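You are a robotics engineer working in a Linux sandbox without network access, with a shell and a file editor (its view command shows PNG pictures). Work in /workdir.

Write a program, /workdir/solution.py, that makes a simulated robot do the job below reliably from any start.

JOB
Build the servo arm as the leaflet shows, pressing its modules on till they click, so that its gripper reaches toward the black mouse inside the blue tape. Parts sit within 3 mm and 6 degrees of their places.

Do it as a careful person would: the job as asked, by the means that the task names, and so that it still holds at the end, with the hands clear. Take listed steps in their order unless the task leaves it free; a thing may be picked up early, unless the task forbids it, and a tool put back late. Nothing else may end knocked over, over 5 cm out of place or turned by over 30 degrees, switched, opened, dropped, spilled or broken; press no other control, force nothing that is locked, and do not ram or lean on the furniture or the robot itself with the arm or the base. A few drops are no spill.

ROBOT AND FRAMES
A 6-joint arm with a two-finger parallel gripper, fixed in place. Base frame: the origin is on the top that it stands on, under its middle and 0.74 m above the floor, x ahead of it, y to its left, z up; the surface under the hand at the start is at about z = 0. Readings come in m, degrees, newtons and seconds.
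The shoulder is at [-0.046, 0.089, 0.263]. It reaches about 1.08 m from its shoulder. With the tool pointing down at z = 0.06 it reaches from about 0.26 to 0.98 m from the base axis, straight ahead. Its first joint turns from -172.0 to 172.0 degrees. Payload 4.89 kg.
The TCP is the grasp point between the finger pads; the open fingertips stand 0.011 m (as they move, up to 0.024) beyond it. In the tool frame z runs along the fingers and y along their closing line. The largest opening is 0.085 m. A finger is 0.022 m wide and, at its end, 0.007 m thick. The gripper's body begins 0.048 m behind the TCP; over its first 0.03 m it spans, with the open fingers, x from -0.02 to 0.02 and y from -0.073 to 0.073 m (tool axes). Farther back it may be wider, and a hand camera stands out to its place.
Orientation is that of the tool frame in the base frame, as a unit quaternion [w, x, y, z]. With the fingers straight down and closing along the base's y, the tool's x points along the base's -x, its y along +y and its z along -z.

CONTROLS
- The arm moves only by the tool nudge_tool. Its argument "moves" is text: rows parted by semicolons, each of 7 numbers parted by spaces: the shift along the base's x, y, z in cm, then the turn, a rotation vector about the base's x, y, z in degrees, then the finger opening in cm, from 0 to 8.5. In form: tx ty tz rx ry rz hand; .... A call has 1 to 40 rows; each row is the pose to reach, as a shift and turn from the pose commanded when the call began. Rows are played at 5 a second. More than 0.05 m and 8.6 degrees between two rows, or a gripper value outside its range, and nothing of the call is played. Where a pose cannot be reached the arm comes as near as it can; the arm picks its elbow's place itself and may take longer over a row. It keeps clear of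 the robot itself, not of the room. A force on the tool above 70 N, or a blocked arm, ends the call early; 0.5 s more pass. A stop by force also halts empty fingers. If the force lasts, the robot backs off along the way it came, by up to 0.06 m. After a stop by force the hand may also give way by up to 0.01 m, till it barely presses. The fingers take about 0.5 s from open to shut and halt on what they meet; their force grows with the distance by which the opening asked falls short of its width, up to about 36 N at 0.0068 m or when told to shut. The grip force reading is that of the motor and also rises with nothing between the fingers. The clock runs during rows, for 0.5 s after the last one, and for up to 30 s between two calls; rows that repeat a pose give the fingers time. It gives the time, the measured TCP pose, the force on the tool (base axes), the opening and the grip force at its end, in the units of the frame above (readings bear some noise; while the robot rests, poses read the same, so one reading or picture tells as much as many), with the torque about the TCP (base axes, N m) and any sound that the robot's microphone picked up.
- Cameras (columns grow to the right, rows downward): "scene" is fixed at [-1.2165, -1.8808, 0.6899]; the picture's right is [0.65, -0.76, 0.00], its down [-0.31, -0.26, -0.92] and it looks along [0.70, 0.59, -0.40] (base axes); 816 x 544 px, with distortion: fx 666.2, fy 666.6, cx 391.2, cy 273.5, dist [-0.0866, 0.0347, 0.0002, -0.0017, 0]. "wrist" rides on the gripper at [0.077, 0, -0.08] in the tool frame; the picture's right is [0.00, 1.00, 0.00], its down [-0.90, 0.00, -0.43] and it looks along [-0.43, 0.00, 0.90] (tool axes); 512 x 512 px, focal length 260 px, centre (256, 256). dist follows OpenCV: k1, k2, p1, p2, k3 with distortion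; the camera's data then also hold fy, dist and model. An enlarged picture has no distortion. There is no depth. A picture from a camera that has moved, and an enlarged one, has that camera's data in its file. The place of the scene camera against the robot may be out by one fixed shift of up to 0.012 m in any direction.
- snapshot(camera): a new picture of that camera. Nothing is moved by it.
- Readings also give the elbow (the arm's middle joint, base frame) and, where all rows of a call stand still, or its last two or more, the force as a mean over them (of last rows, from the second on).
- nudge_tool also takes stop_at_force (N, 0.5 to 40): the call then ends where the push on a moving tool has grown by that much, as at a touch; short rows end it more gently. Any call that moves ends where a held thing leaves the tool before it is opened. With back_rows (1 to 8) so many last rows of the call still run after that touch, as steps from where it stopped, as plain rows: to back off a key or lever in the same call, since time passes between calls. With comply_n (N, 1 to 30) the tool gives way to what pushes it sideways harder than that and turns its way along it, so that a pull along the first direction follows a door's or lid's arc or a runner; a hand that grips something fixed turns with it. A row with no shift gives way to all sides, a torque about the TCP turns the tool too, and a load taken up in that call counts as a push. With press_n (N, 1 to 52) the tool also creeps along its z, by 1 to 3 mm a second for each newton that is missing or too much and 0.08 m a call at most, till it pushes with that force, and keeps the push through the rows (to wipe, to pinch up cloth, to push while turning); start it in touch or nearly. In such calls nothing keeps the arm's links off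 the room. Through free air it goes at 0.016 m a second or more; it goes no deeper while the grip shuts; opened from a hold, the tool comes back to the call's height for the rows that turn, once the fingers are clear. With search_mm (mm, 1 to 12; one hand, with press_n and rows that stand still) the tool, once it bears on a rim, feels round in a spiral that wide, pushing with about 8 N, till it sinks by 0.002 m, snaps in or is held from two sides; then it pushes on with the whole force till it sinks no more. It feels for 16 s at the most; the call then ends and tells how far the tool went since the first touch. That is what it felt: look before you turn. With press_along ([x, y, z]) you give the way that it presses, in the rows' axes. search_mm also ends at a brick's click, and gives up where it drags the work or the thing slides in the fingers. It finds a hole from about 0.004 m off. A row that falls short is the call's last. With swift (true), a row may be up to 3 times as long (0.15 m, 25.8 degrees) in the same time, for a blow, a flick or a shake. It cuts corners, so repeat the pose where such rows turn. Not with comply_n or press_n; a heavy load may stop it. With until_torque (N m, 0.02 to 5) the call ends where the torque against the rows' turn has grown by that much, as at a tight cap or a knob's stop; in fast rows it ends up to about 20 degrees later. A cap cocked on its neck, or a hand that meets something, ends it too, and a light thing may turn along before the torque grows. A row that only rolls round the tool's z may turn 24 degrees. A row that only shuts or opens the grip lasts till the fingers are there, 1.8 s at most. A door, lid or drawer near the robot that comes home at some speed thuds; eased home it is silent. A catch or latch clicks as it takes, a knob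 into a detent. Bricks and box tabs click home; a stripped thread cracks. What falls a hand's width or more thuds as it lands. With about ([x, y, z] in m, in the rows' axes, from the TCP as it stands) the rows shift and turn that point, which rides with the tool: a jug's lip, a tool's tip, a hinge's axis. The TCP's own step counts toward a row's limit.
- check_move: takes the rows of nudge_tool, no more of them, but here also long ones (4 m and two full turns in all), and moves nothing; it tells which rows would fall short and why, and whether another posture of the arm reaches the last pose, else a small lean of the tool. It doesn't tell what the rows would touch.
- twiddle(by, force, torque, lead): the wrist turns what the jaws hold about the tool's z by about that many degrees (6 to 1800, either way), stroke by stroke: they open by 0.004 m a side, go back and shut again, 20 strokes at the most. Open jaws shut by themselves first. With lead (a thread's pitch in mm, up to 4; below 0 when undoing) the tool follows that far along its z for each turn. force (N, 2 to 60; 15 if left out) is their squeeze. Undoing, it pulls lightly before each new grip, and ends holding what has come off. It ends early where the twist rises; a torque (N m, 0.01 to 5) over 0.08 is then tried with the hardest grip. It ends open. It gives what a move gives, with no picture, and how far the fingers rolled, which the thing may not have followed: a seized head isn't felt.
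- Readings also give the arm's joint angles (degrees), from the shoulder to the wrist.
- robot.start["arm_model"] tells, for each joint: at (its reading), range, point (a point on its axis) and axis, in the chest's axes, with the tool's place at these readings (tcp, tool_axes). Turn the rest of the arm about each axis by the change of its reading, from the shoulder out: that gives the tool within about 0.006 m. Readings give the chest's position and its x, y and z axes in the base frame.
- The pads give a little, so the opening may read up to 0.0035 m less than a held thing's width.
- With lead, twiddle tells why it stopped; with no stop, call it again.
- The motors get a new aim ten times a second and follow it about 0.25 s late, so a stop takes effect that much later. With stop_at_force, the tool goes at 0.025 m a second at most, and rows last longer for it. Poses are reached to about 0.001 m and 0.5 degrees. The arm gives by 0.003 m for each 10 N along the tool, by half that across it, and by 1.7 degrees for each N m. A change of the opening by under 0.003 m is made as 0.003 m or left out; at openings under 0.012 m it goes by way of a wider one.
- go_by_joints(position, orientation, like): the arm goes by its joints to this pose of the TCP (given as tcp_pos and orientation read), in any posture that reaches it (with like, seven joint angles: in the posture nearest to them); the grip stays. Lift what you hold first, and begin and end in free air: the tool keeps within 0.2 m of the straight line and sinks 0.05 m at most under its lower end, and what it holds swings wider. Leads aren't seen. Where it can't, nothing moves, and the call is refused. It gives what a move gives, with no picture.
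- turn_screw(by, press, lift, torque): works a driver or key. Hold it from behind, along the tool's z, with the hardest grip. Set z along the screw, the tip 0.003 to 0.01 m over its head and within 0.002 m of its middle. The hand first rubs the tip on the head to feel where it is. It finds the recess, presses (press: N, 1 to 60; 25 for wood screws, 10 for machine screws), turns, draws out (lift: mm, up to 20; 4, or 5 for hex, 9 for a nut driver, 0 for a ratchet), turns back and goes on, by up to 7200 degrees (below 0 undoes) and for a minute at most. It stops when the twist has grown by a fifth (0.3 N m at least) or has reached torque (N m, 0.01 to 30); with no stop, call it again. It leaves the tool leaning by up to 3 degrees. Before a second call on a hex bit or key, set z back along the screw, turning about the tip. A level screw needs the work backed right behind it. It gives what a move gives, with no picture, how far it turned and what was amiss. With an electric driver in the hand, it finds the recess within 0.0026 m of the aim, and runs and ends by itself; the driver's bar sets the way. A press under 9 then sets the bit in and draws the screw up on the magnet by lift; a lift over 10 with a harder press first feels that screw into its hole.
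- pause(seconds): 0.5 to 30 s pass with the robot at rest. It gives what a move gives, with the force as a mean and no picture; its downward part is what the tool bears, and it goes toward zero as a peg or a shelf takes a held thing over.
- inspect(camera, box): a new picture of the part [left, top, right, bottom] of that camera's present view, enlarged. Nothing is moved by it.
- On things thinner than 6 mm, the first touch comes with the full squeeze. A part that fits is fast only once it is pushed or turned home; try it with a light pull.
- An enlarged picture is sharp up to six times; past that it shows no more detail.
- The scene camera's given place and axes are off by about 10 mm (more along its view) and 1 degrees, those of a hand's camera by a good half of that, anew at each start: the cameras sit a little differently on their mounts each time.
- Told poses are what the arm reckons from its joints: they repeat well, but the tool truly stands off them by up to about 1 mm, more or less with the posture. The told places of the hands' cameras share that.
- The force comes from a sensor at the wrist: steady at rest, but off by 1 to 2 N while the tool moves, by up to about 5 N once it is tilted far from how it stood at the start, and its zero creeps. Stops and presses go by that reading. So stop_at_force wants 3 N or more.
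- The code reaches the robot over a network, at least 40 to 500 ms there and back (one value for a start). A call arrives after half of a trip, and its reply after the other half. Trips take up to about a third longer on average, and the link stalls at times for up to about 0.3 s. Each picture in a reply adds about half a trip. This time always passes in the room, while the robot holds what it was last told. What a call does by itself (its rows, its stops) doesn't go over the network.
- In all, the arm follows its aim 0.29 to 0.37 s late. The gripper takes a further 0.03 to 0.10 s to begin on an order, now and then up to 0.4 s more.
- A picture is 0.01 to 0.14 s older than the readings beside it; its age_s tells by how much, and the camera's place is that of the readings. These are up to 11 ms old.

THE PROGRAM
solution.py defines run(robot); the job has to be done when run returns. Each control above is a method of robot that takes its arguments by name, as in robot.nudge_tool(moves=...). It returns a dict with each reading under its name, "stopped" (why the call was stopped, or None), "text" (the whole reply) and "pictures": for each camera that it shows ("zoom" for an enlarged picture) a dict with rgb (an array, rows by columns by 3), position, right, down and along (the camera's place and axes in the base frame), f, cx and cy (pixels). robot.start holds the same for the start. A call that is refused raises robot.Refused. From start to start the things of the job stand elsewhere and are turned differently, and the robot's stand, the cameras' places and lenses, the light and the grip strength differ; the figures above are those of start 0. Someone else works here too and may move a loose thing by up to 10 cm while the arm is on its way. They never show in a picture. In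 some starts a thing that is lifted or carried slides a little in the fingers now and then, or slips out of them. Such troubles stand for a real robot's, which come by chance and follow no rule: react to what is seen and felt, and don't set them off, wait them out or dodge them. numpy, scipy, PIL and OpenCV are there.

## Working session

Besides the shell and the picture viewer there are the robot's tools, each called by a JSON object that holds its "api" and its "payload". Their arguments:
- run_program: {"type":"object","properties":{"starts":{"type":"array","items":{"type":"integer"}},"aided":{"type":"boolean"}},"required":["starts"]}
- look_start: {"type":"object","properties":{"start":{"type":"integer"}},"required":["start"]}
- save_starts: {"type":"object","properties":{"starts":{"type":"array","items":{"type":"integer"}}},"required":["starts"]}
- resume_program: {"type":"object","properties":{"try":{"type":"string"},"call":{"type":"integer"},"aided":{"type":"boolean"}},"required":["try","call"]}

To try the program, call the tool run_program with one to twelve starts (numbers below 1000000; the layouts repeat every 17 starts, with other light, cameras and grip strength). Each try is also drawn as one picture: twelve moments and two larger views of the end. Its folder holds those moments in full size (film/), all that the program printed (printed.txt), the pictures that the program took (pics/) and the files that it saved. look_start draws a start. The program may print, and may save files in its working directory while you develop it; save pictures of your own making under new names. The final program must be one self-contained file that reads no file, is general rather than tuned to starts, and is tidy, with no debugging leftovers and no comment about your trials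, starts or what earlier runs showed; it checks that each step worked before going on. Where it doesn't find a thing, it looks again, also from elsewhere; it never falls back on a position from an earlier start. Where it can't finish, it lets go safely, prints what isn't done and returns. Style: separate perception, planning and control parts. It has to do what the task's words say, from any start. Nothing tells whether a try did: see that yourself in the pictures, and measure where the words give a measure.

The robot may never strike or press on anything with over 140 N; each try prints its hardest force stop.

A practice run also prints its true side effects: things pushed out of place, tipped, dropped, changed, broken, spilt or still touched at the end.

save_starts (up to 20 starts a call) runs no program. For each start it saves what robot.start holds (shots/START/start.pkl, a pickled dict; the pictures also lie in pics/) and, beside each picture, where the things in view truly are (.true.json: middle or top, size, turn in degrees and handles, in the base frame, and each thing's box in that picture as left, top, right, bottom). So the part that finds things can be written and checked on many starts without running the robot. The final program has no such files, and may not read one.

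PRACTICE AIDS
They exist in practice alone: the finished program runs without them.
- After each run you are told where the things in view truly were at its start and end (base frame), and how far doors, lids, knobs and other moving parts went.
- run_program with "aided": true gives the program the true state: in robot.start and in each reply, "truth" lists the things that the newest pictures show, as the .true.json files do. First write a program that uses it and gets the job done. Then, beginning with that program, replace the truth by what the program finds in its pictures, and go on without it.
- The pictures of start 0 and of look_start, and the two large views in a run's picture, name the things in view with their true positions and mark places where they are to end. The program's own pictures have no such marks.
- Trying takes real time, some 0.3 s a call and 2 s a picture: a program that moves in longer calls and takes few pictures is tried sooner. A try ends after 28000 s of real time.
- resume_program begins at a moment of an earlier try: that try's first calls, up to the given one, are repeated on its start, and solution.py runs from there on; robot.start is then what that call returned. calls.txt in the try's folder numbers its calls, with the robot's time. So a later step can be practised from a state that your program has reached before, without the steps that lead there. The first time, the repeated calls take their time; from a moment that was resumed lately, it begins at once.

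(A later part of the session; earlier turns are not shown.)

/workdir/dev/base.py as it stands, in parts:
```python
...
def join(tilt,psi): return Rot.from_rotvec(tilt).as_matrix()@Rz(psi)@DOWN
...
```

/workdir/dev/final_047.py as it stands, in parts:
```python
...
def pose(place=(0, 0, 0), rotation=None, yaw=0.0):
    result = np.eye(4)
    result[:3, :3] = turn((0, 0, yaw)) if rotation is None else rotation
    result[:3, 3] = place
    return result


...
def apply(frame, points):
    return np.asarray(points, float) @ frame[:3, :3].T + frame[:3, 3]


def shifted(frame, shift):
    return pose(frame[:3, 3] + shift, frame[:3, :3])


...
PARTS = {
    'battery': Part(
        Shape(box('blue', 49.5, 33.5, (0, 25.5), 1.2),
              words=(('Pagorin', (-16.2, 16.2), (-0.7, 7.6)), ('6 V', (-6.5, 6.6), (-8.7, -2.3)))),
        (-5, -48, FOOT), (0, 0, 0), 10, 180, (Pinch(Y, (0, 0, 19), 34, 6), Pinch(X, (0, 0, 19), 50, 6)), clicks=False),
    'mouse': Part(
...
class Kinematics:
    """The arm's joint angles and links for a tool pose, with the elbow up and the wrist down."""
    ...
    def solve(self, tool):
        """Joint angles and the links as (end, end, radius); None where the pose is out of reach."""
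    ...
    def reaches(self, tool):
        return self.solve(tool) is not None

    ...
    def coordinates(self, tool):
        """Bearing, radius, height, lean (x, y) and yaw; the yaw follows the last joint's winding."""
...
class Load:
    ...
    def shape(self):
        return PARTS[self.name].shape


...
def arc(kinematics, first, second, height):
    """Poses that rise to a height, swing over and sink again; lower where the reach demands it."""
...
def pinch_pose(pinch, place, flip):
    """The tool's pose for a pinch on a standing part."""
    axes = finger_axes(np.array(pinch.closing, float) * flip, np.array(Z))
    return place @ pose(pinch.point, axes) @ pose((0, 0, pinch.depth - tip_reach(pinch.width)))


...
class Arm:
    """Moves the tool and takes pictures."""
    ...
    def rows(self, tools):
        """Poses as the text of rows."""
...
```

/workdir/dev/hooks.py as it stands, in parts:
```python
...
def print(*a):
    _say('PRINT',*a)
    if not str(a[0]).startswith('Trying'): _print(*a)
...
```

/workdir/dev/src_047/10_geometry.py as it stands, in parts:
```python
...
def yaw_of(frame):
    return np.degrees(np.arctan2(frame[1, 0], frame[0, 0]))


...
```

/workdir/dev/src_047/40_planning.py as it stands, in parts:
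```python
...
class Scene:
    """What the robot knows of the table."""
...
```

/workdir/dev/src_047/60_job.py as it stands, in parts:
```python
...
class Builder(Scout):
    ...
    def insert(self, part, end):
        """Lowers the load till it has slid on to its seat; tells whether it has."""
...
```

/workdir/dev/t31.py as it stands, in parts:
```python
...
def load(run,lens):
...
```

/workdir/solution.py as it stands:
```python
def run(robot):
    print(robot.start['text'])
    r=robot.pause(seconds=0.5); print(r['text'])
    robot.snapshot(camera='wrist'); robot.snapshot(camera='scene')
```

{"api": "resume_program", "payload": {"try": "047_start6008", "call": 598}}

```text
start 6008: the program ran to its end; ended at 929 s after 3 calls; force stops 0; side effects: none; picture: runs/048_start6008/film.png
truly, at the start (base frame, m): arm battery middle [0.489, -0.156, 0.013], turned 115.0 degrees; black mouse middle [0.626, -0.173, 0.016], turned -21.0 degrees; servo controller middle [0.434, -0.094, 0.012], turned -150.0 degrees; red stop button middle [0.537, -0.057, 0.013], turned 13.0 degrees; base servo middle [0.795, -0.557, 0.024], turned 155.0 degrees; turntable middle [0.581, -0.584, 0.012], turned 2.0 degrees; shoulder servo middle [0.959, -0.428, 0.024], turned 71.0 degrees; upper arm link middle [0.875, -0.421, 0.039], turned -140.0 degrees; blue elbow servo middle [0.911, -0.601, 0.024], turned 67.0 degrees; forearm tube middle [0.777, -0.34, 0.013], turned -31.0 degrees; counterweight middle [0.729, -0.746, 0.008], turned -131.0 degrees; wrist servo middle [0.388, -0.014, 0.033], turned -112.0 degrees; small gripper middle [0.294, -0.301, 0.06], turned -112.0 degrees; white camera middle [0.525, -0.499, 0.013], turned -16.0 degrees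; arm base board middle [0.583, -0.343, 0.019], turned -45.0 degrees; wooden gripper stand middle [0.332, -0.17, 0.047], turned -45.0 degrees
truly, at the end (base frame, m): arm battery middle [0.546, -0.373, 0.029], turned -46.0 degrees; black mouse middle [0.548, -0.258, 0.03], turned -45.0 degrees; servo controller middle [0.604, -0.432, 0.029], turned -45.0 degrees; red stop button middle [0.489, -0.317, 0.03], turned -47.0 degrees; base servo middle [0.654, -0.364, 0.04], turned -45.0 degrees; turntable middle [0.661, -0.371, 0.066], turned -45.0 degrees; shoulder servo middle [0.666, -0.377, 0.091], turned -45.0 degrees; upper arm link middle [0.661, -0.371, 0.144], turned 135.0 degrees; blue elbow servo middle [0.666, -0.377, 0.197], turned -45.0 degrees; forearm tube middle [0.634, -0.344, 0.224], turned -45.0 degrees; counterweight middle [0.682, -0.393, 0.234], turned -45.0 degrees; small gripper middle [0.294, -0.301, 0.06], turned -112.0 degrees; white camera middle [0.525, -0.499, 0.013], turned -16.0 degrees; arm base board middle [0.583, -0.343, 0.019], turned -45.0 degrees; arm leaflet middle [0.8, -0.115, 0.133], turned -46.0 degrees
would fall short: row 20, 21, 22, 23, 24, 25, 26, 27, 28, 29, 30, 31, 32 (row 20: the arm would meet the robot's body; short by 0.029 m and 10.0 degrees; no clear posture reaches the last pose from here; it does with the tool turned by [-10.0, -11.0, -2.0] degrees about the base axes)
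time_s: 928.8
tcp_pos: [0.6827, -0.3928, 0.3501]
orientation: [0.001, 0.383, 0.924, 0.0]
ft_force: [-0.8, 0.0, -0.9]
mean force: [-0.78, -0.18, -1.12]
ft_torque: [-0.01, -0.12, -0.01]
width: 0.0371
grip_force: 0.1
joint angles: [-42.8, 33.1, 0.0, 60.8, 94.1, 89.9, 2.3]
elbow: [0.2349, -0.1529, 0.619]
chest position: [0.0, 0.0002, 0.263]
chest axes: [[1.0, 0.0, 0.0], [0.0, 1.0, 0.0], [0.0, 0.0, 1.0]]
```

```bash
cd /workdir && ls runs/048_start6008/pics; python - <<'E'
import cv2,glob,json
fs=sorted(glob.glob('runs/048_start6008/pics/*scene.png'))
im=cv2.imread(fs[-1]); print(fs, json.load(open(fs[-1].replace('.png','.json'))))
cv2.imwrite('dev/o.png',cv2.resize(im[:330,:400],None,fx=2.5,fy=2.5,interpolation=cv2.INTER_CUBIC))
E
sed -n 400,711p src/40_planning.py
```

```text
647_wrist.json
647_wrist.png
648_scene.json
648_scene.png
['runs/048_start6008/pics/648_scene.png'] {'position': [-2.0557, -0.0144, 0.7921], 'right': [-0.4131, -0.9107, 0.0], 'down': [-0.3878, 0.1759, -0.9048], 'along': [0.824, -0.3738, -0.4258], 'f': 691.0, 'cx': 391.2, 'cy': 273.5, 'fy': 691.4, 'dist': [-0.0866, 0.0347, 0.0002, -0.0017, 0], 'model': 'radial', 'age_s': 0.046}
def lean_cost(lean):
    return np.abs(lean) / 25 + (lean / 40) ** 2


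def extremes(values, masks):
    """The least and the greatest of some values within each of several masks."""
    return np.array([np.where(masks, values, 1e3).min(-1), np.where(masks, values, -1e3).max(-1)])


def pad_places(points, up, slack):
    """Where the pads would meet two opposite faces of a part that lies on a table: (cost, width, point).

    All is in the tool's axes, about the part's centroid; the point lies between the fingertips.
    The slack is by how much the faces may be out of square.
    """
    x, y, z = points.T
    slides, tips = (grid.ravel() for grid in np.meshgrid(np.arange(x.min() // 5 + 1, x.max() / 5) * 5,
                                                         np.arange(z.min() + 7, z.max() + 8, 3.5)))
    aside, behind = np.abs(x - slides[:, None]), tips[:, None] - z
    met = (aside < 10) & (behind > 1) & (behind < 36)
    sides, inner = extremes(y, (aside < 12.5) & (behind > -1.5)), extremes(y, met & (aside < 6))
    widths, spots = sides[1] - sides[0], np.c_[slides, sides.mean(0), tips]
    floor_gaps = spots @ up - 11 * abs(up[0]) - (widths / 2 + 12) * abs(up[1]) - (points @ up).min()
    good = (np.abs(sides - inner).max(0) < slack) & (widths > 7) & (widths < 74) & (floor_gaps > 2.2)
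    faces = [met[good] & (np.abs(y - side[good, None]) < slack + 0.4) for side in sides]
    bounds = np.array([[extremes(values, face) for values in (x, z)] for face in faces])
    low, high = bounds[:, :, 0].max(0), bounds[:, :, 1].min(0)
    size, lever = np.linalg.norm(np.maximum(high - low, 0), axis=0), np.linalg.norm(low + high, axis=0) / 2
    costs = (30 + 1.5 * lever) / np.maximum(size, 1) + np.maximum(4 - floor_gaps[good], 0) / 2
    firm = (high - low > -0.5).all(0) & (size > 6) & (lever < 4 * size)
    return sorted(zip(costs[firm], widths[good][firm], spots[good][firm]), key=score)


def stretches(values):
    """The ranges along the closing line that are tried: all of a part, or the two ends of a long one."""
    low, high = values.min() - 20, values.max() + 20
    return [(low, high)] if high - low < 150 else [(low, low + 70), (high - 70, high)]


def closing_lines(part, up, rough):
    """The lines along which the fingers may close on a part, each with the width that it must have, if any."""
    if rough:
        ways = itertools.product(range(0, 180, 15), (0, -0.18, 0.18))
        return [(unit(heading(angle) + (0, 0, rise)) @ laid(part.shape, up)[:3, :3], None) for angle, rise in ways]
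    lines = [(np.array(line, float), None) for line in (X, Y, Z)]
    if part.round_piece:
        axis, diameter = part.round_piece
        lines += [(turn(np.multiply(axis, angle)) @ Y, diameter) for angle in range(15, 180, 15) if angle != 90]
    return [(line, wanted) for line, wanted in lines if abs(line @ up) < 0.6]


@functools.cache
def grips(name, up, rough):
    """All ways to hold a part that lies with some direction up: (cost, width, the tool's pose in its frame).

    Rough grips need not be square to its faces; they are good only for dragging it.
    """
    part, up, found = PARTS[name], unit(up), []
    for (closing, wanted), lean in itertools.product(closing_lines(part, up, rough), np.arange(-67.5, 68, 7.5)):
        axes = finger_axes(closing, up, lean)
        points = (surface(part.shape) - part.shape.centroid) @ axes
        for low, high in stretches(points[:, 1]):
            piece, chosen = points[(points[:, 1] > low) & (points[:, 1] < high)], []
            for cost, width, spot in pad_places(piece, up @ axes, 6.0 if rough else 0.3):
                fits = abs(width - (wanted or width)) < 1 and low + 12 < spot[1] - width / 2 < high - 12 - width
                alike = [other for wide, other in chosen if abs(wide - width) < 8]
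                if fits and len(alike) < 5 and all(np.linalg.norm(spot - other) > 9 for other in alike):
                    chosen.append((width, spot))
                    tool = pose(part.shape.centroid, axes) @ pose(spot - (0, 0, tip_reach(width)))
                    cost += lean_cost(lean) + 5 * abs(closing @ up) + abs(spot[1]) / 10
                    found += [(cost, width, tool @ pose(yaw=yaw)) for yaw in (0, 180)]
    return sorted(found, key=score)


def grips_at(name, place, rough=False):
    return [(cost, width, place @ tool) for cost, width, tool in grips(name, tuple(place[2, :3].round(2)), rough)]


@dataclass
class Pick:
    """How to take a part: the tool's pose, the opening on the way in, and the gap that leaves."""
    load: Load
    tool: np.ndarray
    opening: float
    room: float
    rough: bool = False

    @property
    def hover(self):
        return self.tool @ pose((0, 0, -HOVER))


def plan_pick(space, name, place, width, tool):
    """The best opening for taking a part with the tool at a pose; None if the hand has no room."""
    if not space.kinematics.reaches(tool) or space.scene.bars(tool):
        return None
    own = apply(inverse(tool) @ place, surface(PARTS[name].shape))
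    shut_room = space.room(tool, width)
    if shut_room < 1 or box_gaps(hand_boxes(width)[2:], own).min() < 0:
        return None
    best, way = None, [tool @ pose((0, 0, -back)) for back in (0, 15, 35, HOVER)]
    for extra in (18, 12, 8, 5):
        opening = min(width + extra, FULL_OPENING)
        swept = hand_boxes(opening)
        swept[:, 0, 2] -= HOVER
        if box_gaps(swept, own).min() < 1.5:
            continue
        room = min(space.room_along(way, opening, needed=1.0), shut_room, extra / 2)
        if room > 1.0 and (best is None or room > best.room):
            best = Pick(Load(name, width, inverse(tool) @ place), tool, opening, room)
        if room >= extra / 2:
            break
    return best


def seat_room(space, load, seat):
    """The hand's room as it puts a load on its seat, opens and draws back."""
    tool = space.scene.board @ seat @ inverse(load.hold)
    way = [tool, shifted(tool, (0, 0, 20)), shifted(tool, (0, 0, 50)), tool @ pose((0, 0, -HOVER))]
    return -1.0 if space.scene.bars(tool) else space.room_along(way, load.width + 8, needed=0.8)


def seatings(space, name, place):
    """Ways to take and seat a standing part with the tool upright: (cost, pick, the part's pose on the board)."""
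    part = PARTS[name]
    turns = [(spin, 1) for spin in np.arange(0, 360, part.period)] if part.period < 180 else [(0, 1), (0, -1)]
    for (rank, pinch), (spin, flip) in itertools.product(enumerate(part.pinches), turns):
        start = place @ pose(yaw=spin)
        pick = plan_pick(space, name, start, pinch.width, pinch_pose(pinch, start, flip))
        end_spins = [spin] if part.shape.words else np.arange(0, 360, max(part.period, 90))
        for seat in [pose(part.seat, yaw=end_spin) for end_spin in end_spins if pick]:
            room = seat_room(space, pick.load, seat)
            if room < 0.8:
                continue
            tool = space.scene.board @ seat @ inverse(pick.load.hold)
            rolls = np.array([space.kinematics.roll(pick.tool), space.kinematics.roll(tool)])
            cost = abs(rolls[0] - rolls[1]) / 200 + np.maximum(abs(rolls) - 160, 0).sum() / 2
            room_above = space.room(shifted(tool, (0, 0, 45)), pinch.width + 8)
            cost -= min(pick.room, 7) + 0.5 * min(room, 4) + 0.1 * room_above
            cost += 1.5 * rank * (not part.round_piece) + max(abs(rolls[1]) - 120, 0) * part.keyed_unseen
            yield cost, pick, seat


def plan_seating(space, name, place):
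    """The best way to take a part to its seat: (pick, the part's pose on the board), or None."""
    if place[2, 2] < STANDING:
        return None
    best = min(seatings(space, name, place), key=score, default=None)
    if best is None and not PARTS[name].clicks and len(space.scene.built) > list(PARTS).index(name):
        return plan_slipping_in(space, name, place)
    return best and best[1:]


def plan_slipping_in(space, name, place):
    """Like plan_seating, but with the tool leaning, for a part that has to go back under the built arm."""
    seat = pose(PARTS[name].seat)
    for _, width, tool in grips_at(name, place):
        if seat_room(space, Load(name, width, inverse(tool) @ place), seat) > 2:
            pick = plan_pick(space, name, place, width, tool)
            if pick:
                return pick, seat
    return None


def free_spots(space, shape, near, count=24):
    """Spots on the table with room for a shape; best are the roomy ones near a point and in easy reach."""
    scene = space.scene
    spots = Grid.about(scene.board, 640, 20.0).all_points().reshape(-1, 3)
    spots = spots[(spots[:, :2] @ scene.ground[:, :2].T + scene.ground[:, 2]).max(1) < 0]
    clear = KDTree(space.points[:, :2]).query(spots[:, :2])[0] - (shape.high - shape.low)[:2].min() / 2
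    awkward = np.maximum(abs(space.kinematics.radius(spots) - EASY_REACH) - 230, 0)
    cost = np.linalg.norm(spots - near, axis=1) / 90 - np.minimum(clear, 65) / 9 + awkward / 25
    chosen = []
    for spot in spots[clear > 18][np.argsort(cost[clear > 18])]:
        if len(chosen) < count and all(np.linalg.norm(spot - other) > 45 for other in chosen):
            chosen.append(spot)
    return chosen


def improves(before, after):
    """Whether a part has come much nearer to standing, by the cosines of its tilts."""
    return after > min(before + 0.2, 0.99)


def best_release(load, standing):
    """How best to let a load go on the table so that it stands, or comes nearer to it: (cost, up, up at rest)."""
    ups, ends = topples(load.shape)
    seen = ups @ load.hold[:3, :3].T
    floor = (apply(load.hold, load.shape.corners) @ seen.T).min(0)
    gaps = [(box_corners(hand_boxes(load.width + extra), np.eye(4)) @ seen.T).min(1) - floor for extra in (0, 12)]
    gaps = np.minimum(*gaps)
    tipping = angle_between(ups, ends)
    costs = 7 * (1 - ends[:, 2]) + 4 * (ends[:, 2] < 0.99) + 20 * ~improves(standing, ends[:, 2])
    costs += (tipping > 1) * (3 + tipping / 7) + lean_cost(angle_between(seen, -np.array(Z))) + 5 * np.abs(seen[:, 1])
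    able = (gaps[:4].min(0) > 1.8) & (gaps[4:].min(0) > 5) & (seen[:, 2] < -0.38) & (np.abs(seen[:, 1]) < 0.72)
    best = np.where(able & (ends[:, 2] > standing - 0.2), costs, np.inf)
    return best.min(), ups[best.argmin()], ends[best.argmin()]


def transfers(space, name, place):
    """Ways to take a part and let it go nearer to standing, about the best first: (pick, up, up at rest)."""
    options = []
    for cost, width, tool in grips_at(name, place):
        if space.kinematics.reaches(tool):
            more, up, end = best_release(Load(name, width, inverse(tool) @ place), place[2, 2])
            options += [(cost + more, width, tool, up, end)] * int(np.isfinite(more))
    waiting = []
    for cost, width, tool, up, end in sorted(options, key=score):
        while waiting and waiting[0][0] <= cost:
            yield waiting.pop(0)[1:]
        pick = plan_pick(space, name, place, width, tool)
        if pick:
            waiting = sorted(waiting + [(cost + max(6 - pick.room, 0), pick, up, end)], key=score)
    yield from (option[1:] for option in waiting)


def plan_transfer(space, name, place, accept):
    """Takes a part and lays it down elsewhere: (pick, (its pose when let go, its pose at rest)), or None."""
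    shape, refused = PARTS[name].shape, set()
    spots = free_spots(space, shape, foot(shape, place))
    for pick, up, end in itertools.islice(transfers(space, name, place), 30):
        held, budget = laid(shape, up), 12
        fallen = toppled(shape, held, end)
        for spot in spots:
            options = []
            for there in (pose(spot, yaw=yaw) for yaw in range(0, 360, 30)):
                tool, final = there @ held @ inverse(pick.load.hold), there @ fallen
                key = (*spot, *final[:2, :3].round(1).ravel())
                if key in refused or space.scene.bars(tool) or not space.kinematics.reaches(tool):
                    continue
                clear = min(space.near(shape.bounds, each, 50) for each in (there @ held, final))
                way = [tool @ pose((0, 0, -back)) for back in (0, 30, HOVER)] + [shifted(tool, (0, 0, 30))]
                if clear > 18 and space.room_along(way, pick.load.width + 12, needed=4) >= 4:
                    spun = abs(space.kinematics.roll(tool) - space.kinematics.roll(pick.tool))
                    options.append((spun / 15 - clear, key, there @ held, final))
            for _, key, goal, final in sorted(options, key=score)[:3]:
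                if accept(final):
                    return pick, (goal, final)
                refused.add(key)
                budget -= 1
            if budget <= 0:
                break
    return None


def easy_to_seat(space, name, place):
    return place[2, 2] > STANDING and any(pick.room >= 4 and space.room(pick.hover, pick.opening) >= 15
                                          for _, pick, _ in seatings(space, name, place))


def plan_remedy(kinematics, scene, name):
    """A transfer that brings a part to where it can be seated from, or at least be brought nearer to standing."""
    now, then = Space(kinematics, scene, name), Space(kinematics, scene.before(name), name)

    def accept(place):
        if place[2, 2] > STANDING:
            return easy_to_seat(then, name, place)
        return any(improves(place[2, 2], end[2]) for _, _, end in itertools.islice(transfers(now, name, place), 3))

    return plan_transfer(now, name, scene.loose[name], accept)


def plan_drag(space, name, place):
    """For a part that no firm grip gets at: a rough pick, and the shift that drags it to a better spot."""
    shape, ground, spot = PARTS[name].shape, space.scene.ground, foot(PARTS[name].shape, place)

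    def drawback(shift):
        awkward = max(abs(space.kinematics.radius(spot + shift) - EASY_REACH) - 200, 0)
        outside = max((ground[:, :2] @ (spot + shift)[:2] + ground[:, 2]).max(), 0)
        return awkward + 2 * outside - space.near(shape.bounds, shifted(place, shift), 60) / 2

    def steps(start, shift):
        return straight(start, shifted(start, shift), 10)

    needed = space.near(shape.bounds, place, 5) - 1
    shifts = sorted((length * heading(angle) for length in (35, 70) for angle in range(0, 360, 20)), key=drawback)
    shifts = [shift for shift in shifts if drawback(shift) < drawback(np.zeros(3)) - 8
              and all(space.near(shape.bounds, step, 5) >= needed for step in steps(place, shift))]
    for _, width, tool in grips_at(name, place, rough=True) if shifts else ():
        pick = plan_pick(space, name, place, width, tool)
        for shift in shifts if pick else ():
            if space.room_along(steps(tool, shift) + [shifted(pick.hover, shift)], pick.opening, needed=1) > 1:
                return replace(pick, rough=True), shift
    return None


def blocker(kinematics, scene, name):
    """A neighbour that can be moved, and without which a part could be taken; None if there is none."""
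    movable = scene.loose | {other: scene.board @ scene.built[other] for other in scene.lying_free()}
    distances = {other: difference(place, scene.loose[name])[0] for other, place in movable.items() if other != name}
    for other in sorted((other for other in distances if distances[other] < 170), key=distances.get):
        built = {key: seat for key, seat in scene.built.items() if key != other}
        freed = replace(scene, built=built, loose={key: place for key, place in scene.loose.items() if key != other})
        if next(transfers(Space(kinematics, freed, name), name, scene.loose[name]), None) and \
                plan_remedy(kinematics, replace(freed, loose={**scene.loose, other: movable[other]}), other):
            return other
    return None


def plan_push(space, name, place):
    """The tool's pose with its shut fingertips on top of a part, over its socket; None if there is no room."""
    part = PARTS[name]
    above = np.r_[part.mate[:2], part.shape.high[2] + 10]
    top = above - np.array(Z) * part.shape.cast(above, -np.array([Z], float))[0][0]
    own, options = apply(place, surface(part.shape)), []
    for yaw in range(0, 360, 90):
        tool = place @ pose(top, attitude(yaw)) @ pose((0, 0, -tip_reach(0)))
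        proud = -box_gaps(hand_boxes(0), apply(inverse(tool), own)).min()
        room = space.room_along([shifted(tool, (0, 0, up)) for up in (0, 30)], 0)
        if room > 2 and proud < 0.6:
            options.append((room - abs(space.kinematics.roll(tool)) / 30, tool))
    return max(options, key=score)[1] if options else None
```

View /workdir/dev/o.png

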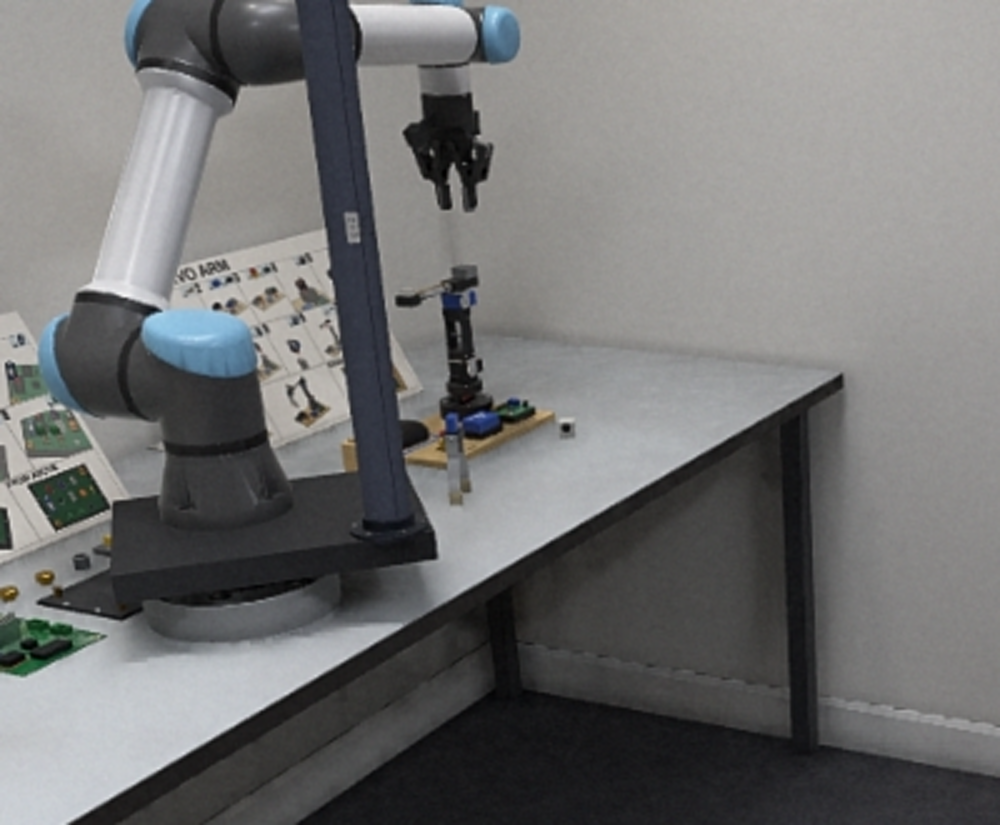

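```bash
cd /workdir && sed -n 540,580p runs/047_start6008/calls.txt | tr '\n' ';'; echo; ls runs/047_start6008; sed -n 1,165p src/20_kit.py | grep -n -A14 "'wrist servo'"; grep -n -A22 "def hand_boxes" src/*.py
```

```text
540 840.6 s nudge_tool;541 842.0 s nudge_tool;542 843.3 s nudge_tool;543 844.6 s nudge_tool;544 846.0 s nudge_tool;545 847.3 s nudge_tool;546 849.3 s nudge_tool;547 851.0 s nudge_tool;548 852.4 s nudge_tool;549 853.6 s check_move;550 857.9 s nudge_tool;551 858.0 s inspect;552 859.7 s nudge_tool;553 862.2 s nudge_tool;554 864.0 s nudge_tool;555 864.0 s inspect;556 865.6 s nudge_tool;557 865.8 s check_move;558 870.3 s nudge_tool;559 870.4 s inspect;560 873.1 s nudge_tool;561 876.6 s nudge_tool;562 878.3 s nudge_tool;563 880.1 s nudge_tool;564 881.4 s nudge_tool;565 882.7 s nudge_tool;566 884.1 s nudge_tool;567 885.4 s nudge_tool;568 886.7 s nudge_tool;569 888.1 s nudge_tool;570 890.4 s nudge_tool;571 892.2 s nudge_tool;572 905.0 s check_move;573 905.2 s check_move;574 905.3 s check_move;575 906.9 s check_move;576 907.0 s check_move;577 907.2 s check_move;578 909.4 s check_move;579 909.6 s check_move;580 909.8 s check_move;
calls.txt
film
film.png
pics
printed.txt
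solution.py
119:    'wrist servo': Part(
120-        Shape(box('black', (13, 37), 27.8, (43, 56)), box('black', (-11, 13), 27.8, (48, 56)),
121-              peg(3, 0, 8, 8, 56, 9.5), box('black', 19.8, 33.8, (4.5, 47), 0.6),
122-              box('metal', (-37, 9), 23.6, (0, 4)), peg(-25, 0, 12, 18, 4, 10)),
123-        (-60, COLUMN[1], FOOT + 167), (25, 0, 43), 10, 360, (Pinch(Y, (25, 0, 50), 28, 5),), 'forearm'),
124-    'gripper': Part(
125-        Shape(box('black', 22, 28, (85, 98)), box('blue', 12.3, 23, (98, 119), 0.6), *gripper_jaw(1), *gripper_jaw(-1)),
126:        (-85, COLUMN[1], FOOT + 86), (0, 0, 85), 10, 180, (Pinch(Y, (0, 0, 111), 23, 7.5),), 'wrist servo'),
127-    'camera': Part(
128-        Shape(box('white', (-6, 12), 24, (0, 25.7)), cylinder('black', (0, 17.3), 6.7, (-12, -6), axis=0, sides=16),
129-              socket(3, 0, 10.3)),
130:        (-60.8, COLUMN[1], FOOT + 223), (3, 0, 0), 9.5, 360, (Pinch(Y, (3, 0, 14), 24, 8),), 'wrist servo'),
131-}
132-
133-BOARD = Shape(
134-    box('wood', 280, 170, (DECK - 12, DECK), 0.5), cylinder('black', COLUMN, 42, (DECK, DECK + 23.3)),
135-    *[box('tape', x, y, (DECK, DECK + 0.1)) for x, y in (((-138, -32), (-4, 4)), ((-138, -32), (66, 74)),
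136-                                                         ((-138, -130), (4, 66)), ((-40, -32), (4, 66)))],
137-    box('black', (-98.9, -71.1), (-61.9, -34.1), (DECK, DECK + 2.5)), peg(-85, -48, 12.2, 12.2, DECK + 2.5, 10.3),
138-    box('black', (64.1, 91.9), (-61.9, -34.1), (DECK, DECK + 2.5)), peg(78, -48, 12.2, 18.2, DECK + 2.5, 10.3),
139-    box('black', (-33.5, 23.5), (-68.5, -27.5), (DECK, DECK + 11.8)))
140-
141-STAND = Shape(box('wood', 60, 40, (0, 8.5)), box('wood', 18, 24.5, (8.5, 87)),
142-              cylinder('wood', (0, 0), 5, (87, 93), sides=12))
143-
144-LEAFLET = Shape(Solid('paper', [(x, y, z) for x in (-210, 210) for y, z in ((-96, 0), (96, 0), (45, 265))]))
src/20_kit.py:156:def hand_boxes(opening):
src/20_kit.py-157-    """The hand as boxes (low corner, high corner) in the tool's frame; the two pads come first."""
src/20_kit.py-158-    half, tip = opening / 2, tip_reach(opening)
src/20_kit.py-159-    finger = [(11, half, half + 7.5, tip - 38, tip), (8, half + 7.5, half + 14, tip - 45, tip - 5),
src/20_kit.py-160-              (20, half + 1, half + 32, tip - 60, tip - 38)]
src/20_kit.py-161-    boxes = [((-x, min(s * y0, s * y1), z0), (x, max(s * y0, s * y1), z1))
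src/20_kit.py-162-             for x, y0, y1, z0, z1 in finger for s in (-1, 1)]
src/20_kit.py-163-    links = max(68, half + 32)
src/20_kit.py-164-    body, camera = ((-57, -40, -160), (40, 40, -70)), ((35, -22, -135), (108, 22, -68))
src/20_kit.py-165-    return np.array(boxes + [((-20, -links, -95), (20, links, tip - 60)), body, camera], float)
```

```bash
cd /workdir && ls shots | tr '\n' ' '; ls dev | tr '\n' ' '; cat dev/res.py
```

```text
0 1 10 11 12 13 14 15 16 2 3 4 5 6 7 8 9 aided.py base.py collect.py colours.py dry.py e0.txt e1.py e1.txt ed.py evalstudy.py final_027.py final_038.py final_047.py fit0.py force.py held.py hooks.py lib.py lint.py mkset.py models0.py mont.py mont2.py mouse.py o.png res.py scenes.pkl src_018 src_021 src_026 src_027 src_038 src_047 stop_at.py stress.py stress2.py stress_a.txt stress_b.txt studies.pkl t1.py t10.py t11.py t12.py t13.py t14.py t15.py t16.py t17.py t18.py t19.py t2.py t20.py t21.py t22.py t23.py t24.py t25.py t26.py t27.py t28.py t29.py t2b.py t3.py t30.py t31.py t32.py t33.py t34.py t35.pkl t35.py t36.py t4.py t5.py t6.py t7.py t8.py t9.py import pickle,sys,numpy as np
L=pickle.load(open(f'/workdir/runs/{sys.argv[1]}/log.pkl','rb')); c=int(sys.argv[2])
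sc=[l for l in L if l['tag']=='scene'][0]; l=[l for l in L if l['call']==c][-1]
R=dict(state=l['state'],clutter=sc['clutter'].astype(np.float16),call=c,start=sc['start'],dropped=list(l['state']['built'])+[l.get('name')],picture=dict(rgb=np.zeros((512,512,0),np.uint8),f=260.2,cx=256,cy=256))
print('RESUME=',repr(pickle.dumps(R)))
```

{"api": "save_starts", "payload": {"starts": [6008]}}

```text
shots/6008: start.pkl, pics/000_scene.true.json, pics/000_wrist.true.json
```

```bash
cd /workdir && python - <<'E'
import pickle
s=pickle.load(open('shots/6008/start.pkl','rb'))
d={k:v for k,v in s.items() if k in('arm_model','chest position')}
src=open('dev/final_047.py').read()
src+=f'''
np.set_printoptions(suppress=True,precision=1,linewidth=200)
START={d!r}
def run(robot):
    robot.start.setdefault('pictures',{{}})
    arm=Arm(robot); K=Kinematics(START); print(K.shoulder,K.offset,K.upper,K.fore,K.wrist,K.hand)
    part=PARTS['wrist servo']
    R=pose(yaw=-112); place=shifted(R,np.array([388,-14,33.])-apply(R,part.shape.middle))
    for flip in (1,-1):
        t=pinch_pose(part.pinches[0],place,flip); print('flip',flip,t[:3,3],K.solve(t) and K.solve(t)[0])
        if not K.reaches(t): continue
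        for op in (85,46):
            arm.opening=op
            way=arc(K,arm.aim,shifted(t,(0,0,60)),400)+[t]
            some=way[::-1][::len(way)//40+1][::-1]
            txt=robot.check_move(moves=arm.rows(some))['text']; print(len(some),txt)
            m=re.search(r'row (\\d+)',txt)
            if m:
                i=int(m.group(1))-1
                for x in some[max(i-1,0):i+2]: print('   ',x[:3,3],K.coordinates(x),K.solve(x)[0])
'''
open('solution.py','w').write(src)
E
```

```text
(no output)
```

{"api": "resume_program", "payload": {"try": "047_start6008", "call": 571}}

```text
start 6008: the program ran to its end; ended at 893 s after 4 calls; force stops 0; side effects: none; picture: runs/050_start6008/film.png
truly, at the start (base frame, m): arm battery middle [0.489, -0.156, 0.013], turned 115.0 degrees; black mouse middle [0.626, -0.173, 0.016], turned -21.0 degrees; servo controller middle [0.434, -0.094, 0.012], turned -150.0 degrees; red stop button middle [0.537, -0.057, 0.013], turned 13.0 degrees; base servo middle [0.795, -0.557, 0.024], turned 155.0 degrees; turntable middle [0.581, -0.584, 0.012], turned 2.0 degrees; shoulder servo middle [0.959, -0.428, 0.024], turned 71.0 degrees; upper arm link middle [0.875, -0.421, 0.039], turned -140.0 degrees; blue elbow servo middle [0.911, -0.601, 0.024], turned 67.0 degrees; forearm tube middle [0.777, -0.34, 0.013], turned -31.0 degrees; counterweight middle [0.729, -0.746, 0.008], turned -131.0 degrees; wrist servo middle [0.388, -0.014, 0.033], turned -112.0 degrees; small gripper middle [0.294, -0.301, 0.06], turned -112.0 degrees; white camera middle [0.525, -0.499, 0.013], turned -16.0 degrees; arm base board middle [0.583, -0.343, 0.019], turned -45.0 degrees; wooden gripper stand middle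 [0.332, -0.17, 0.047], turned -45.0 degrees
truly, at the end (base frame, m): arm battery middle [0.546, -0.373, 0.029], turned -46.0 degrees; black mouse middle [0.548, -0.258, 0.03], turned -45.0 degrees; servo controller middle [0.604, -0.432, 0.029], turned -45.0 degrees; red stop button middle [0.489, -0.317, 0.03], turned -47.0 degrees; base servo middle [0.654, -0.364, 0.04], turned -45.0 degrees; turntable middle [0.661, -0.371, 0.066], turned -45.0 degrees; shoulder servo middle [0.666, -0.377, 0.091], turned -45.0 degrees; upper arm link middle [0.661, -0.371, 0.144], turned 135.0 degrees; blue elbow servo middle [0.666, -0.377, 0.197], turned -45.0 degrees; forearm tube middle [0.634, -0.344, 0.224], turned -45.0 degrees; counterweight middle [0.682, -0.393, 0.234], turned -45.0 degrees; small gripper middle [0.294, -0.301, 0.06], turned -112.0 degrees; white camera middle [0.525, -0.499, 0.013], turned -16.0 degrees; arm base board middle [0.583, -0.343, 0.019], turned -45.0 degrees; arm leaflet middle [0.8, -0.115, 0.133], turned -46.0 degrees
[ 60.    0.2 263. ] 133.96494000000004 425.04003263397675 392.03568580278824 99.94466000000008 242.03621999999996
flip 1 [378.6 -37.2  68.9] [-31.4   9.1 152.4 161.5  90.   80.6]
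21 every row is in reach
21 every row is in reach
flip -1 [378.6 -37.2  68.9] [-31.4   9.1 152.4 161.5  90.  -99.4]
21 every row is in reach
21 every row is in reach
```

```bash
cd /workdir && sh mk.sh survey && cat src/37_survey.py
```

```text
LEAST_MERIT = 0.55


def bare_table(view):
    """For each pixel: whether it shows bare table, and whether it shows anything but the hand."""
    shrink = min(1.0, 290 / view.focal)
    ratios = cv2.resize(view.smooth, None, fx=shrink, fy=shrink, interpolation=cv2.INTER_AREA) / view.lens.table
    found = features(ratios.astype(np.float32))
    busy = ((found[:3] ** 2).sum(0) > 0.2) | ((found[3:] ** 2).sum(0) > 0.1)
    busy = cv2.morphologyEx(busy.astype(np.float32), cv2.MORPH_CLOSE, np.ones((7, 7)))
    return np.dstack([(1 - cv2.resize(busy, tuple(view.size))) * view.free_of_hand, view.free_of_hand])


class Relief:
    """How high things may stand on each cell of the table: up to where the views see bare table past them."""

    LEVELS = np.arange(4.0, 280, 8)

    def __init__(self, grid, views):
        self.grid = grid
        masks = [bare_table(view) for view in views]
        standing = np.ones(grid.size[::-1], bool)
        self.height = np.zeros(standing.shape)
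        self.hint = np.zeros(standing.shape, bool)
        for level in self.LEVELS:
            bare, seen = cv2.split(sum(grid.raised(level).gather(view, mask) for view, mask in zip(views, masks)))
            standing &= (seen > 0.5) & (bare < np.maximum(0.3 * seen, 0.5))
            self.height[standing] = level + 4
            if level < 120:
                self.hint |= standing | ((seen > 2.5) & (bare < (0.45 if level < 20 else 0.25) * seen))
            if level == self.LEVELS[0]:
                self.bare = (seen > 0.5) & ~standing
        solid = cv2.morphologyEx(self.bare.astype(np.uint8), cv2.MORPH_OPEN, np.ones((9, 9)))
        labels, count = ndimage.label(solid)
        largest = labels == 1 + np.argmax(ndimage.sum(solid, labels, range(1, count + 1))) if count else solid
        self.table = np.zeros(standing.shape, np.uint8)
        if largest.any():
            cv2.fillConvexPoly(self.table, cv2.convexHull(cv2.findNonZero(largest.astype(np.uint8))), 1)

    def under(self, things, margin):
        """The cells under some things, or within a margin of them."""
        mask = np.zeros(self.table.shape, np.uint8)
        for shape, place in things:
            for solid in shape.solids:
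                corners = np.round(self.grid.cells(apply(place, solid.points)) * 16).astype(np.int32)
                cv2.fillConvexPoly(mask, cv2.convexHull(corners), 1, shift=4)
        return ndimage.distance_transform_edt(1 - mask) * self.grid.cell <= margin if mask.any() else mask > 0

    def spots(self, things, spacing=24.0):
        """Points that cover what stands free on the table and is none of the given things."""
        hint = (self.hint & (self.table > 0) & ~self.under(things, 8.0)).astype(np.uint8)
        hint = cv2.morphologyEx(hint, cv2.MORPH_CLOSE, np.ones((4, 4)))
        depth = ndimage.distance_transform_edt(hint) * self.grid.cell
        near_bare = ndimage.distance_transform_edt(~self.bare) * self.grid.cell < 30
        merit = np.where(near_bare & (depth > 5), blurred(depth, 1.5), 0)
        found = []
        while merit.any():
            row, column = np.unravel_index(merit.argmax(), merit.shape)
            found.append(self.grid.points(column, row))
            covered = max(spacing, depth[row, column] + 6) / self.grid.cell
            cv2.circle(merit, (int(column), int(row)), int(covered), 0, -1)
        return found

    def clutter(self, things):
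        """Points on the surface of all that is none of the given things. Wide patches are taken to be flat."""
        unknown = ((self.height > 0) & (self.table > 0) & ~self.under(things, 12.0)).astype(np.uint8)
        labels, _ = ndimage.label(cv2.morphologyEx(unknown, cv2.MORPH_OPEN, np.ones((4, 4))))
        wide = np.bincount(labels.ravel())[labels] * self.grid.cell ** 2 > 70 ** 2
        filled = self.LEVELS[:, None, None] < np.minimum(self.height, np.where(wide, 40, 120)) * (labels > 0)
        level, row, column = np.nonzero(filled & ~ndimage.binary_erosion(filled, border_value=1))
        return self.grid.points(column, row) + np.outer(self.LEVELS[level] + 4, Z)


def best_views(views, spot, count, margin=30.0):
    """The views that look down on a spot most steeply and show a margin round it."""
    ring = np.add(spot, [margin * heading(a) + (0, 0, 20) for a in range(0, 360, 90)])
    options = []
    for view in views:
        pixels, sight = view.pixels(ring), view.frame[:3, 3] - spot
        shown = np.mean(view.sample(view.free_of_hand, pixels[None]).ravel() * view.holds(pixels))
        options.append((unit(sight)[2] + shown - 0.12 * np.linalg.norm(sight) / view.focal, shown, view))
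    return [view for _, shown, view in sorted(options, key=score, reverse=True)[:count] if shown > 0.7]


def could_be(shape, seen):
    """Whether some features hold the hues and the darkness that a shape needs."""
    materials = {solid.material for solid in shape.solids if solid.material != 'black' or solid is shape.solids[0]}
    dark, warm, verdant = seen[:3]
    amounts = {'blue': warm < -0.5, 'red': (warm > 0.4) & (verdant < -0.15), 'green': verdant > 0.25,
               'wood': warm > 0.5, 'gloss': dark > 0.5, 'black': dark > 0.3}
    return all(amounts[material].sum() >= 4 for material in materials & amounts.keys())


def recognise(kinds, spots, views, known):
    """Finds standing things at some spots. The kinds map names to (shape, period); gives the poses by name."""
    guesses = {name: [] for name in kinds}
    for spot in spots:
        chosen = best_views(views, spot, 2)
        for name, (shape, period) in kinds.items():
            if chosen and could_be(shape, features_on(Grid.about(pose(spot), shape.radius + 20, 2.0), chosen[0])[0]):
                attitudes = all_yaws(rests(shape)[0], period, 15 if shape.radius < 70 else 10)
                guesses[name].append(max(match(chosen, shape, attitudes, spot, max(20, shape.radius / 2)), key=score))
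    polished = [(*polish(shape, period, place, best_views(views, foot(shape, place), 4), known), name)
                for name, (shape, period) in kinds.items() for place in best_guesses(guesses[name], period, 3)]
    found = {}
    for merit, place, name in sorted(polished, key=score, reverse=True):
        taken = [(kinds[other][0], there) for other, there in found.items()] + known
        if merit > LEAST_MERIT and name not in found and not overlaps(kinds[name][0], place, taken):
            found[name] = place
    return found


def best_guesses(guesses, period, count, least=0.3):
    """The best few distinct poses out of some (likeness, pose)."""
    spins, chosen = np.array([turn((0, 0, angle)) for angle in np.arange(0, 360, period)]), []
    for likeness, place in sorted(guesses, key=score, reverse=True):
        if likeness < least or len(chosen) == count:
            break
        steps = [inverse(other) @ place for other in chosen]
        if all(np.linalg.norm(step[:3, 3]) > 8 or (spins * step[:3, :3]).sum((1, 2)).max() < 2.8 for step in steps):
            chosen.append(place)
    return chosen


def resting_attitudes(part):
    step = 15 if part.shape.radius < 70 else 10
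    return [attitude for rest in rests(part.shape, part.period)
            for attitude in all_yaws(rest, part.period if abs(rest[2, 2]) > 0.999 else 360, step)]


def seek(part, views, floors, others):
    """Where a part may lie on some floors, given as (middle, reach): a few (merit, pose) far apart, the best first."""
    shape, polished, found = part.shape, [], []
    guesses = [guess for middle, reach in floors
               for guess in match(views, shape, resting_attitudes(part), middle, reach, others, 2.5)]
    for place in best_guesses(guesses, part.period, 40, 0.15):
        spot = foot(shape, place)
        crowd = sum(np.linalg.norm(foot(shape, other) - spot) < 30 for _, other in polished)
        if crowd < 5 and len(polished) < 12 and not overlaps(shape, place, others, 10.0):
            polished.append(polish(shape, part.period, place, best_views(views, spot, 4), others))
    for merit, place in sorted(polished, key=score, reverse=True):
        if merit > 0.25 and all(np.linalg.norm(foot(shape, other) - foot(shape, place)) > 35 for _, other in found):
            found.append((merit, place))
    return found[:3]


def fit_anyhow(part, guess, views, others):
    """Fits a part whose middle lies about as guessed, but which may be turned in any way: (merit, pose)."""
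    shape, period, middle = part.shape, part.period, apply(guess, part.shape.middle)

    def tried(places, reach):
        spot = middle - (0, 0, 10)
        return match(views, shape, [shifted(place, -spot) for place in places], spot, reach, others, 2.5)

    def about_middle(place, step):
        centre = pose(apply(place, shape.middle))
        return centre @ step @ inverse(centre) @ place

    lays = [laid(shape, up)[:3, :3] for up in unlike(directions(200), period, 24)]
    turned = [turn((0, 0, yaw)) @ lay for lay in lays for yaw in range(0, 360, 20)]
    guesses = tried([guess] + [pose(middle - axes @ shape.middle, axes) for axes in turned], 20)
    for angle, rise in ((14, 8), (7, 4)):
        steps = [small_pose((0, 0, z * rise, *np.multiply(way, angle)))
                 for *way, z in itertools.product((-1, 0, 1), repeat=4)]
        leading = best_guesses(guesses, period, 6, -1)
        guesses = tried([about_middle(place, step) for place in leading for step in steps], 8)
    fits = [fit_pose(shape, place, views, ANYHOW, (4, 3, 2.5, 2, 1.5, 1, 0.8), others)
            for place in best_guesses(guesses, period, 6, -1)]
    return max((judge(shape, period, found, views, others) for found in fits), key=score)


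def study(part, guess, views, levels, others):
    """Fits a part that lies about as guessed, resting on one of some levels or else anyhow: (merit, pose)."""
    shape, period, middle = part.shape, part.period, apply(guess, part.shape.middle)
    guesses = [found for level in levels
               for found in match(views, shape, resting_attitudes(part), np.r_[middle[:2], level], 30, others)]
    leading = best_guesses(guesses, period, 6, -1)
    best = max((polish(shape, period, place, views, others) for place in leading), key=score)
    for rise, enough in ((0, 0.85), (15, 0.68), (-15, 0.62), (30, 0.62)):
        if best[0] > enough:
            break
        merit, place = fit_anyhow(part, shifted(guess, (0, 0, rise)), views, others)
        shift = np.linalg.norm(apply(place, shape.middle) - apply(best[1], shape.middle))
        if merit > best[0] + 0.03 and (shift > 1.5 or angle_between(place[2, :3], best[1][2, :3]) > 4):
            best = merit, place
    return best


def overlaps(shape, place, things, depth=2.0):
    """Whether a shape reaches into one of some things by more than a depth."""
    own, middle = apply(place, surface(shape)), apply(place, shape.middle)
    return any(other.gap(apply(inverse(there), own)).min() < -depth for other, there in things
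               if np.linalg.norm(apply(there, other.middle) - middle) < other.radius + shape.radius - depth)


def print_pattern(view):
    """For each pixel: how much lighter or darker it is than those round it, and whether it is free of the hand."""
    grey = np.log(view.smooth.mean(2) + 10)
    pattern = np.tanh(5 * (blurred(grey, view.focal / 220) - blurred(grey, view.focal / 50)))
    return np.dstack([pattern * view.free_of_hand, view.free_of_hand])


def find_leaflets(views, board):
    """Finds the sloping sheets behind the board: the planes on which their print looks alike from all views."""
    low, ridge = LEAFLET.low[1], LEAFLET.points[LEAFLET.points[:, 2].argmax()]
    slope = np.degrees(np.arctan2(ridge[2], ridge[1] - low))
    prints = [print_pattern(view) for view in views]
    cell, width = 5.0, int((LEAFLET.high[0] - LEAFLET.low[0]) / 5.0)
    tries = []
    for yaw, foot in itertools.product(np.arange(-8, 9, 2), np.arange(120, 380, 5)):
        base = board @ pose((0, foot, 0), yaw=yaw)
        grid = Grid(base @ pose((-1000, 0, 0), turn((slope, 0, 0))), cell, (340, 36))
        flat = np.array([grid.gather(view, image) for view, image in zip(views, prints)])
        count = flat[..., 1].sum(0)
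        agreed = (flat[..., 0].sum(0) ** 2 - (flat[..., 0] ** 2).sum(0)) / (count * (count - 1) + 4)
        evidence = (np.sqrt(np.maximum(agreed.mean(0), 0)) - 0.19) * ramp(count.mean(0), 1, 6)
        profile = np.convolve(evidence, np.ones(width) / width, 'same')
        for column in np.flatnonzero(profile == ndimage.maximum_filter(profile, width)):
            tries.append((profile[column], base @ pose((column * cell - 1000, -low, 0))))
    found = []
    for merit, place in sorted(tries, key=score, reverse=True):
        if merit > 0.025 and all(abs((inverse(other) @ place)[0, 3]) > 0.9 * width * cell for other in found):
            near = sorted(views, key=lambda view: np.linalg.norm((view.frame - place)[:2, 3]))[:12]
            sigmas = (0.01, 4, 0.2, 0.05, 0.05, 1.5)
            place = fit_pose(LEAFLET, place, near, sigmas, (8, 5, 3), axes=place[:3, :3]).place
            slid = [place @ pose((shift, 0, 0)) for shift in np.arange(-30, 31, 2.0)]
            merits = [np.nanmean([support(view, LEAFLET, there) for view in near] + [0]) for there in slid]
            found.append(slid[np.argmax(merits)])
    return found
```

{"api": "run_program", "payload": {"starts": [6008], "aided": true}}

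```text
start 6008: the program ran to its end; ended at 104 s after 82 calls; force stops 0; side effects: none; picture: runs/051_start6008/film.png
truly, at the start (base frame, m): arm battery middle [0.489, -0.156, 0.013], turned 115.0 degrees; black mouse middle [0.626, -0.173, 0.016], turned -21.0 degrees; servo controller middle [0.434, -0.094, 0.012], turned -150.0 degrees; red stop button middle [0.537, -0.057, 0.013], turned 13.0 degrees; base servo middle [0.795, -0.557, 0.024], turned 155.0 degrees; turntable middle [0.581, -0.584, 0.012], turned 2.0 degrees; shoulder servo middle [0.959, -0.428, 0.024], turned 71.0 degrees; upper arm link middle [0.875, -0.421, 0.039], turned -140.0 degrees; blue elbow servo middle [0.911, -0.601, 0.024], turned 67.0 degrees; forearm tube middle [0.777, -0.34, 0.013], turned -31.0 degrees; counterweight middle [0.729, -0.746, 0.008], turned -131.0 degrees; wrist servo middle [0.388, -0.014, 0.033], turned -112.0 degrees; small gripper middle [0.294, -0.301, 0.06], turned -112.0 degrees; white camera middle [0.525, -0.499, 0.013], turned -16.0 degrees; arm base board middle [0.583, -0.343, 0.019], turned -45.0 degrees; wooden gripper stand middle [0.332, -0.17, 0.047], turned -45.0 degrees
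truly, at the end (base frame, m): arm battery middle [0.489, -0.156, 0.013], turned 115.0 degrees; black mouse middle [0.626, -0.173, 0.016], turned -21.0 degrees; servo controller middle [0.434, -0.094, 0.012], turned -150.0 degrees; base servo middle [0.795, -0.557, 0.024], turned 155.0 degrees; turntable middle [0.581, -0.584, 0.012], turned 2.0 degrees; shoulder servo middle [0.959, -0.428, 0.024], turned 71.0 degrees; upper arm link middle [0.875, -0.421, 0.039], turned -140.0 degrees; blue elbow servo middle [0.911, -0.601, 0.024], turned 67.0 degrees; forearm tube middle [0.777, -0.34, 0.013], turned -31.0 degrees; counterweight middle [0.729, -0.746, 0.008], turned -131.0 degrees; small gripper middle [0.294, -0.301, 0.06], turned -112.0 degrees; white camera middle [0.525, -0.499, 0.013], turned -16.0 degrees
drops 0 slips 0 other retries 0
```

```bash
cd /workdir && cat runs/051_start6008/log.txt; cat > dev/t37.py <<'E'
import sys,pickle; sys.path.insert(0,'/workdir/dev')
src=''.join(open(f).read() for f in sorted(__import__('glob').glob('/workdir/src/[1-6]*.py')))
exec(src)
np.set_printoptions(suppress=True,precision=1,linewidth=200)
L=pickle.load(open(f'/workdir/runs/{sys.argv[1]}/log.pkl','rb'))
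sc=[l for l in L if l['tag']=='scene'][0]; st=sc['state']
for n,p in st['loose'].items():
    t=sc['truth'].get(n)
    print(n,apply(p,PARTS[n].shape.middle),round(yaw_of(p)),t and (np.array(t['centre'])*1000,t['yaw']))
print([(k,p[:3,3]) for k,p in st['fix']])
scene=Scene(st['table'],st['board'],st['wall'],st['ground'],dict(st['loose']),dict(st['built']),[(LEAFLET if k=='L' else STAND,p) for k,p in st['fix']],sc['clutter'])
K=Kinematics(sc['start'])
import matplotlib
E
python dev/t37.py 051_start6008
```

```text
[22 34s]    calibrate [0.93 0.98 0.88 0.96 0.93 0.92] [ 583.63 -342.82    0.38] [ -0.07  -0.   -45.06] mount [ 82.37   8.74 -87.27] (0.4s)
[22 34s]    calibrate [0.93 0.98 0.88 0.96 0.93 0.92] [ 583.63 -342.82    0.39] [ -0.09  -0.   -45.06] mount [ 82.38   8.79 -87.28] (0.4s)
[82 104s]    recognise 106 spots, missing [] (51.7s)
[82 104s] surveyed 6961
[82 104s] end cpu 71
battery [ 490.  -155.7   13.2] 115 (array([ 489., -156.,   13.]), 115.0)
mouse [ 627.1 -173.6   15.8] -22 (array([ 626., -173.,   16.]), -21.0)
stop button [536.9 -57.2  13.5] 0 (array([537., -57.,  13.]), 13.0)
controller [434.2 -93.5  12. ] -149 (array([434., -94.,  12.]), -150.0)
base servo [ 795.1 -556.    24.1] 155 (array([ 795., -557.,   24.]), 155.0)
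turntable [ 581.7 -583.5   11.5] 0 (array([ 581., -584.,   12.]), 2.0)
shoulder servo [ 959.3 -428.    24.6] 71 (array([ 959., -428.,   24.]), 71.0)
upper arm link [ 874.9 -420.6   39.3] 40 (array([ 875., -421.,   39.]), -140.0)
elbow servo [ 910.9 -600.7   24.5] 68 (array([ 911., -601.,   24.]), 67.0)
forearm [ 777.7 -339.6   12.8] -31 (array([ 777., -340.,   13.]), -31.0)
counterweight [ 729.6 -746.     8.3] -131 (array([ 729., -746.,    8.]), -131.0)
wrist servo [389.5 -14.1  32.9] -111 (array([388., -14.,  33.]), -112.0)
gripper [ 294.5 -300.5   60. ] 68 (array([ 294., -301.,   60.]), -112.0)
camera [ 524.8 -499.1   13.3] -16 (array([ 525., -499.,   13.]), -16.0)
[('L', array([ 800.8, -112.4,   -4.3])), ('L', array([343.6, 334.9,   2.7])), ('S', array([ 332.8, -169.7,    0.4]))]Traceback (most recent call last):
  File "/workdir/dev/t37.py", line 13, in <module>
    import matplotlib
ModuleNotFoundError: No module named 'matplotlib'
```

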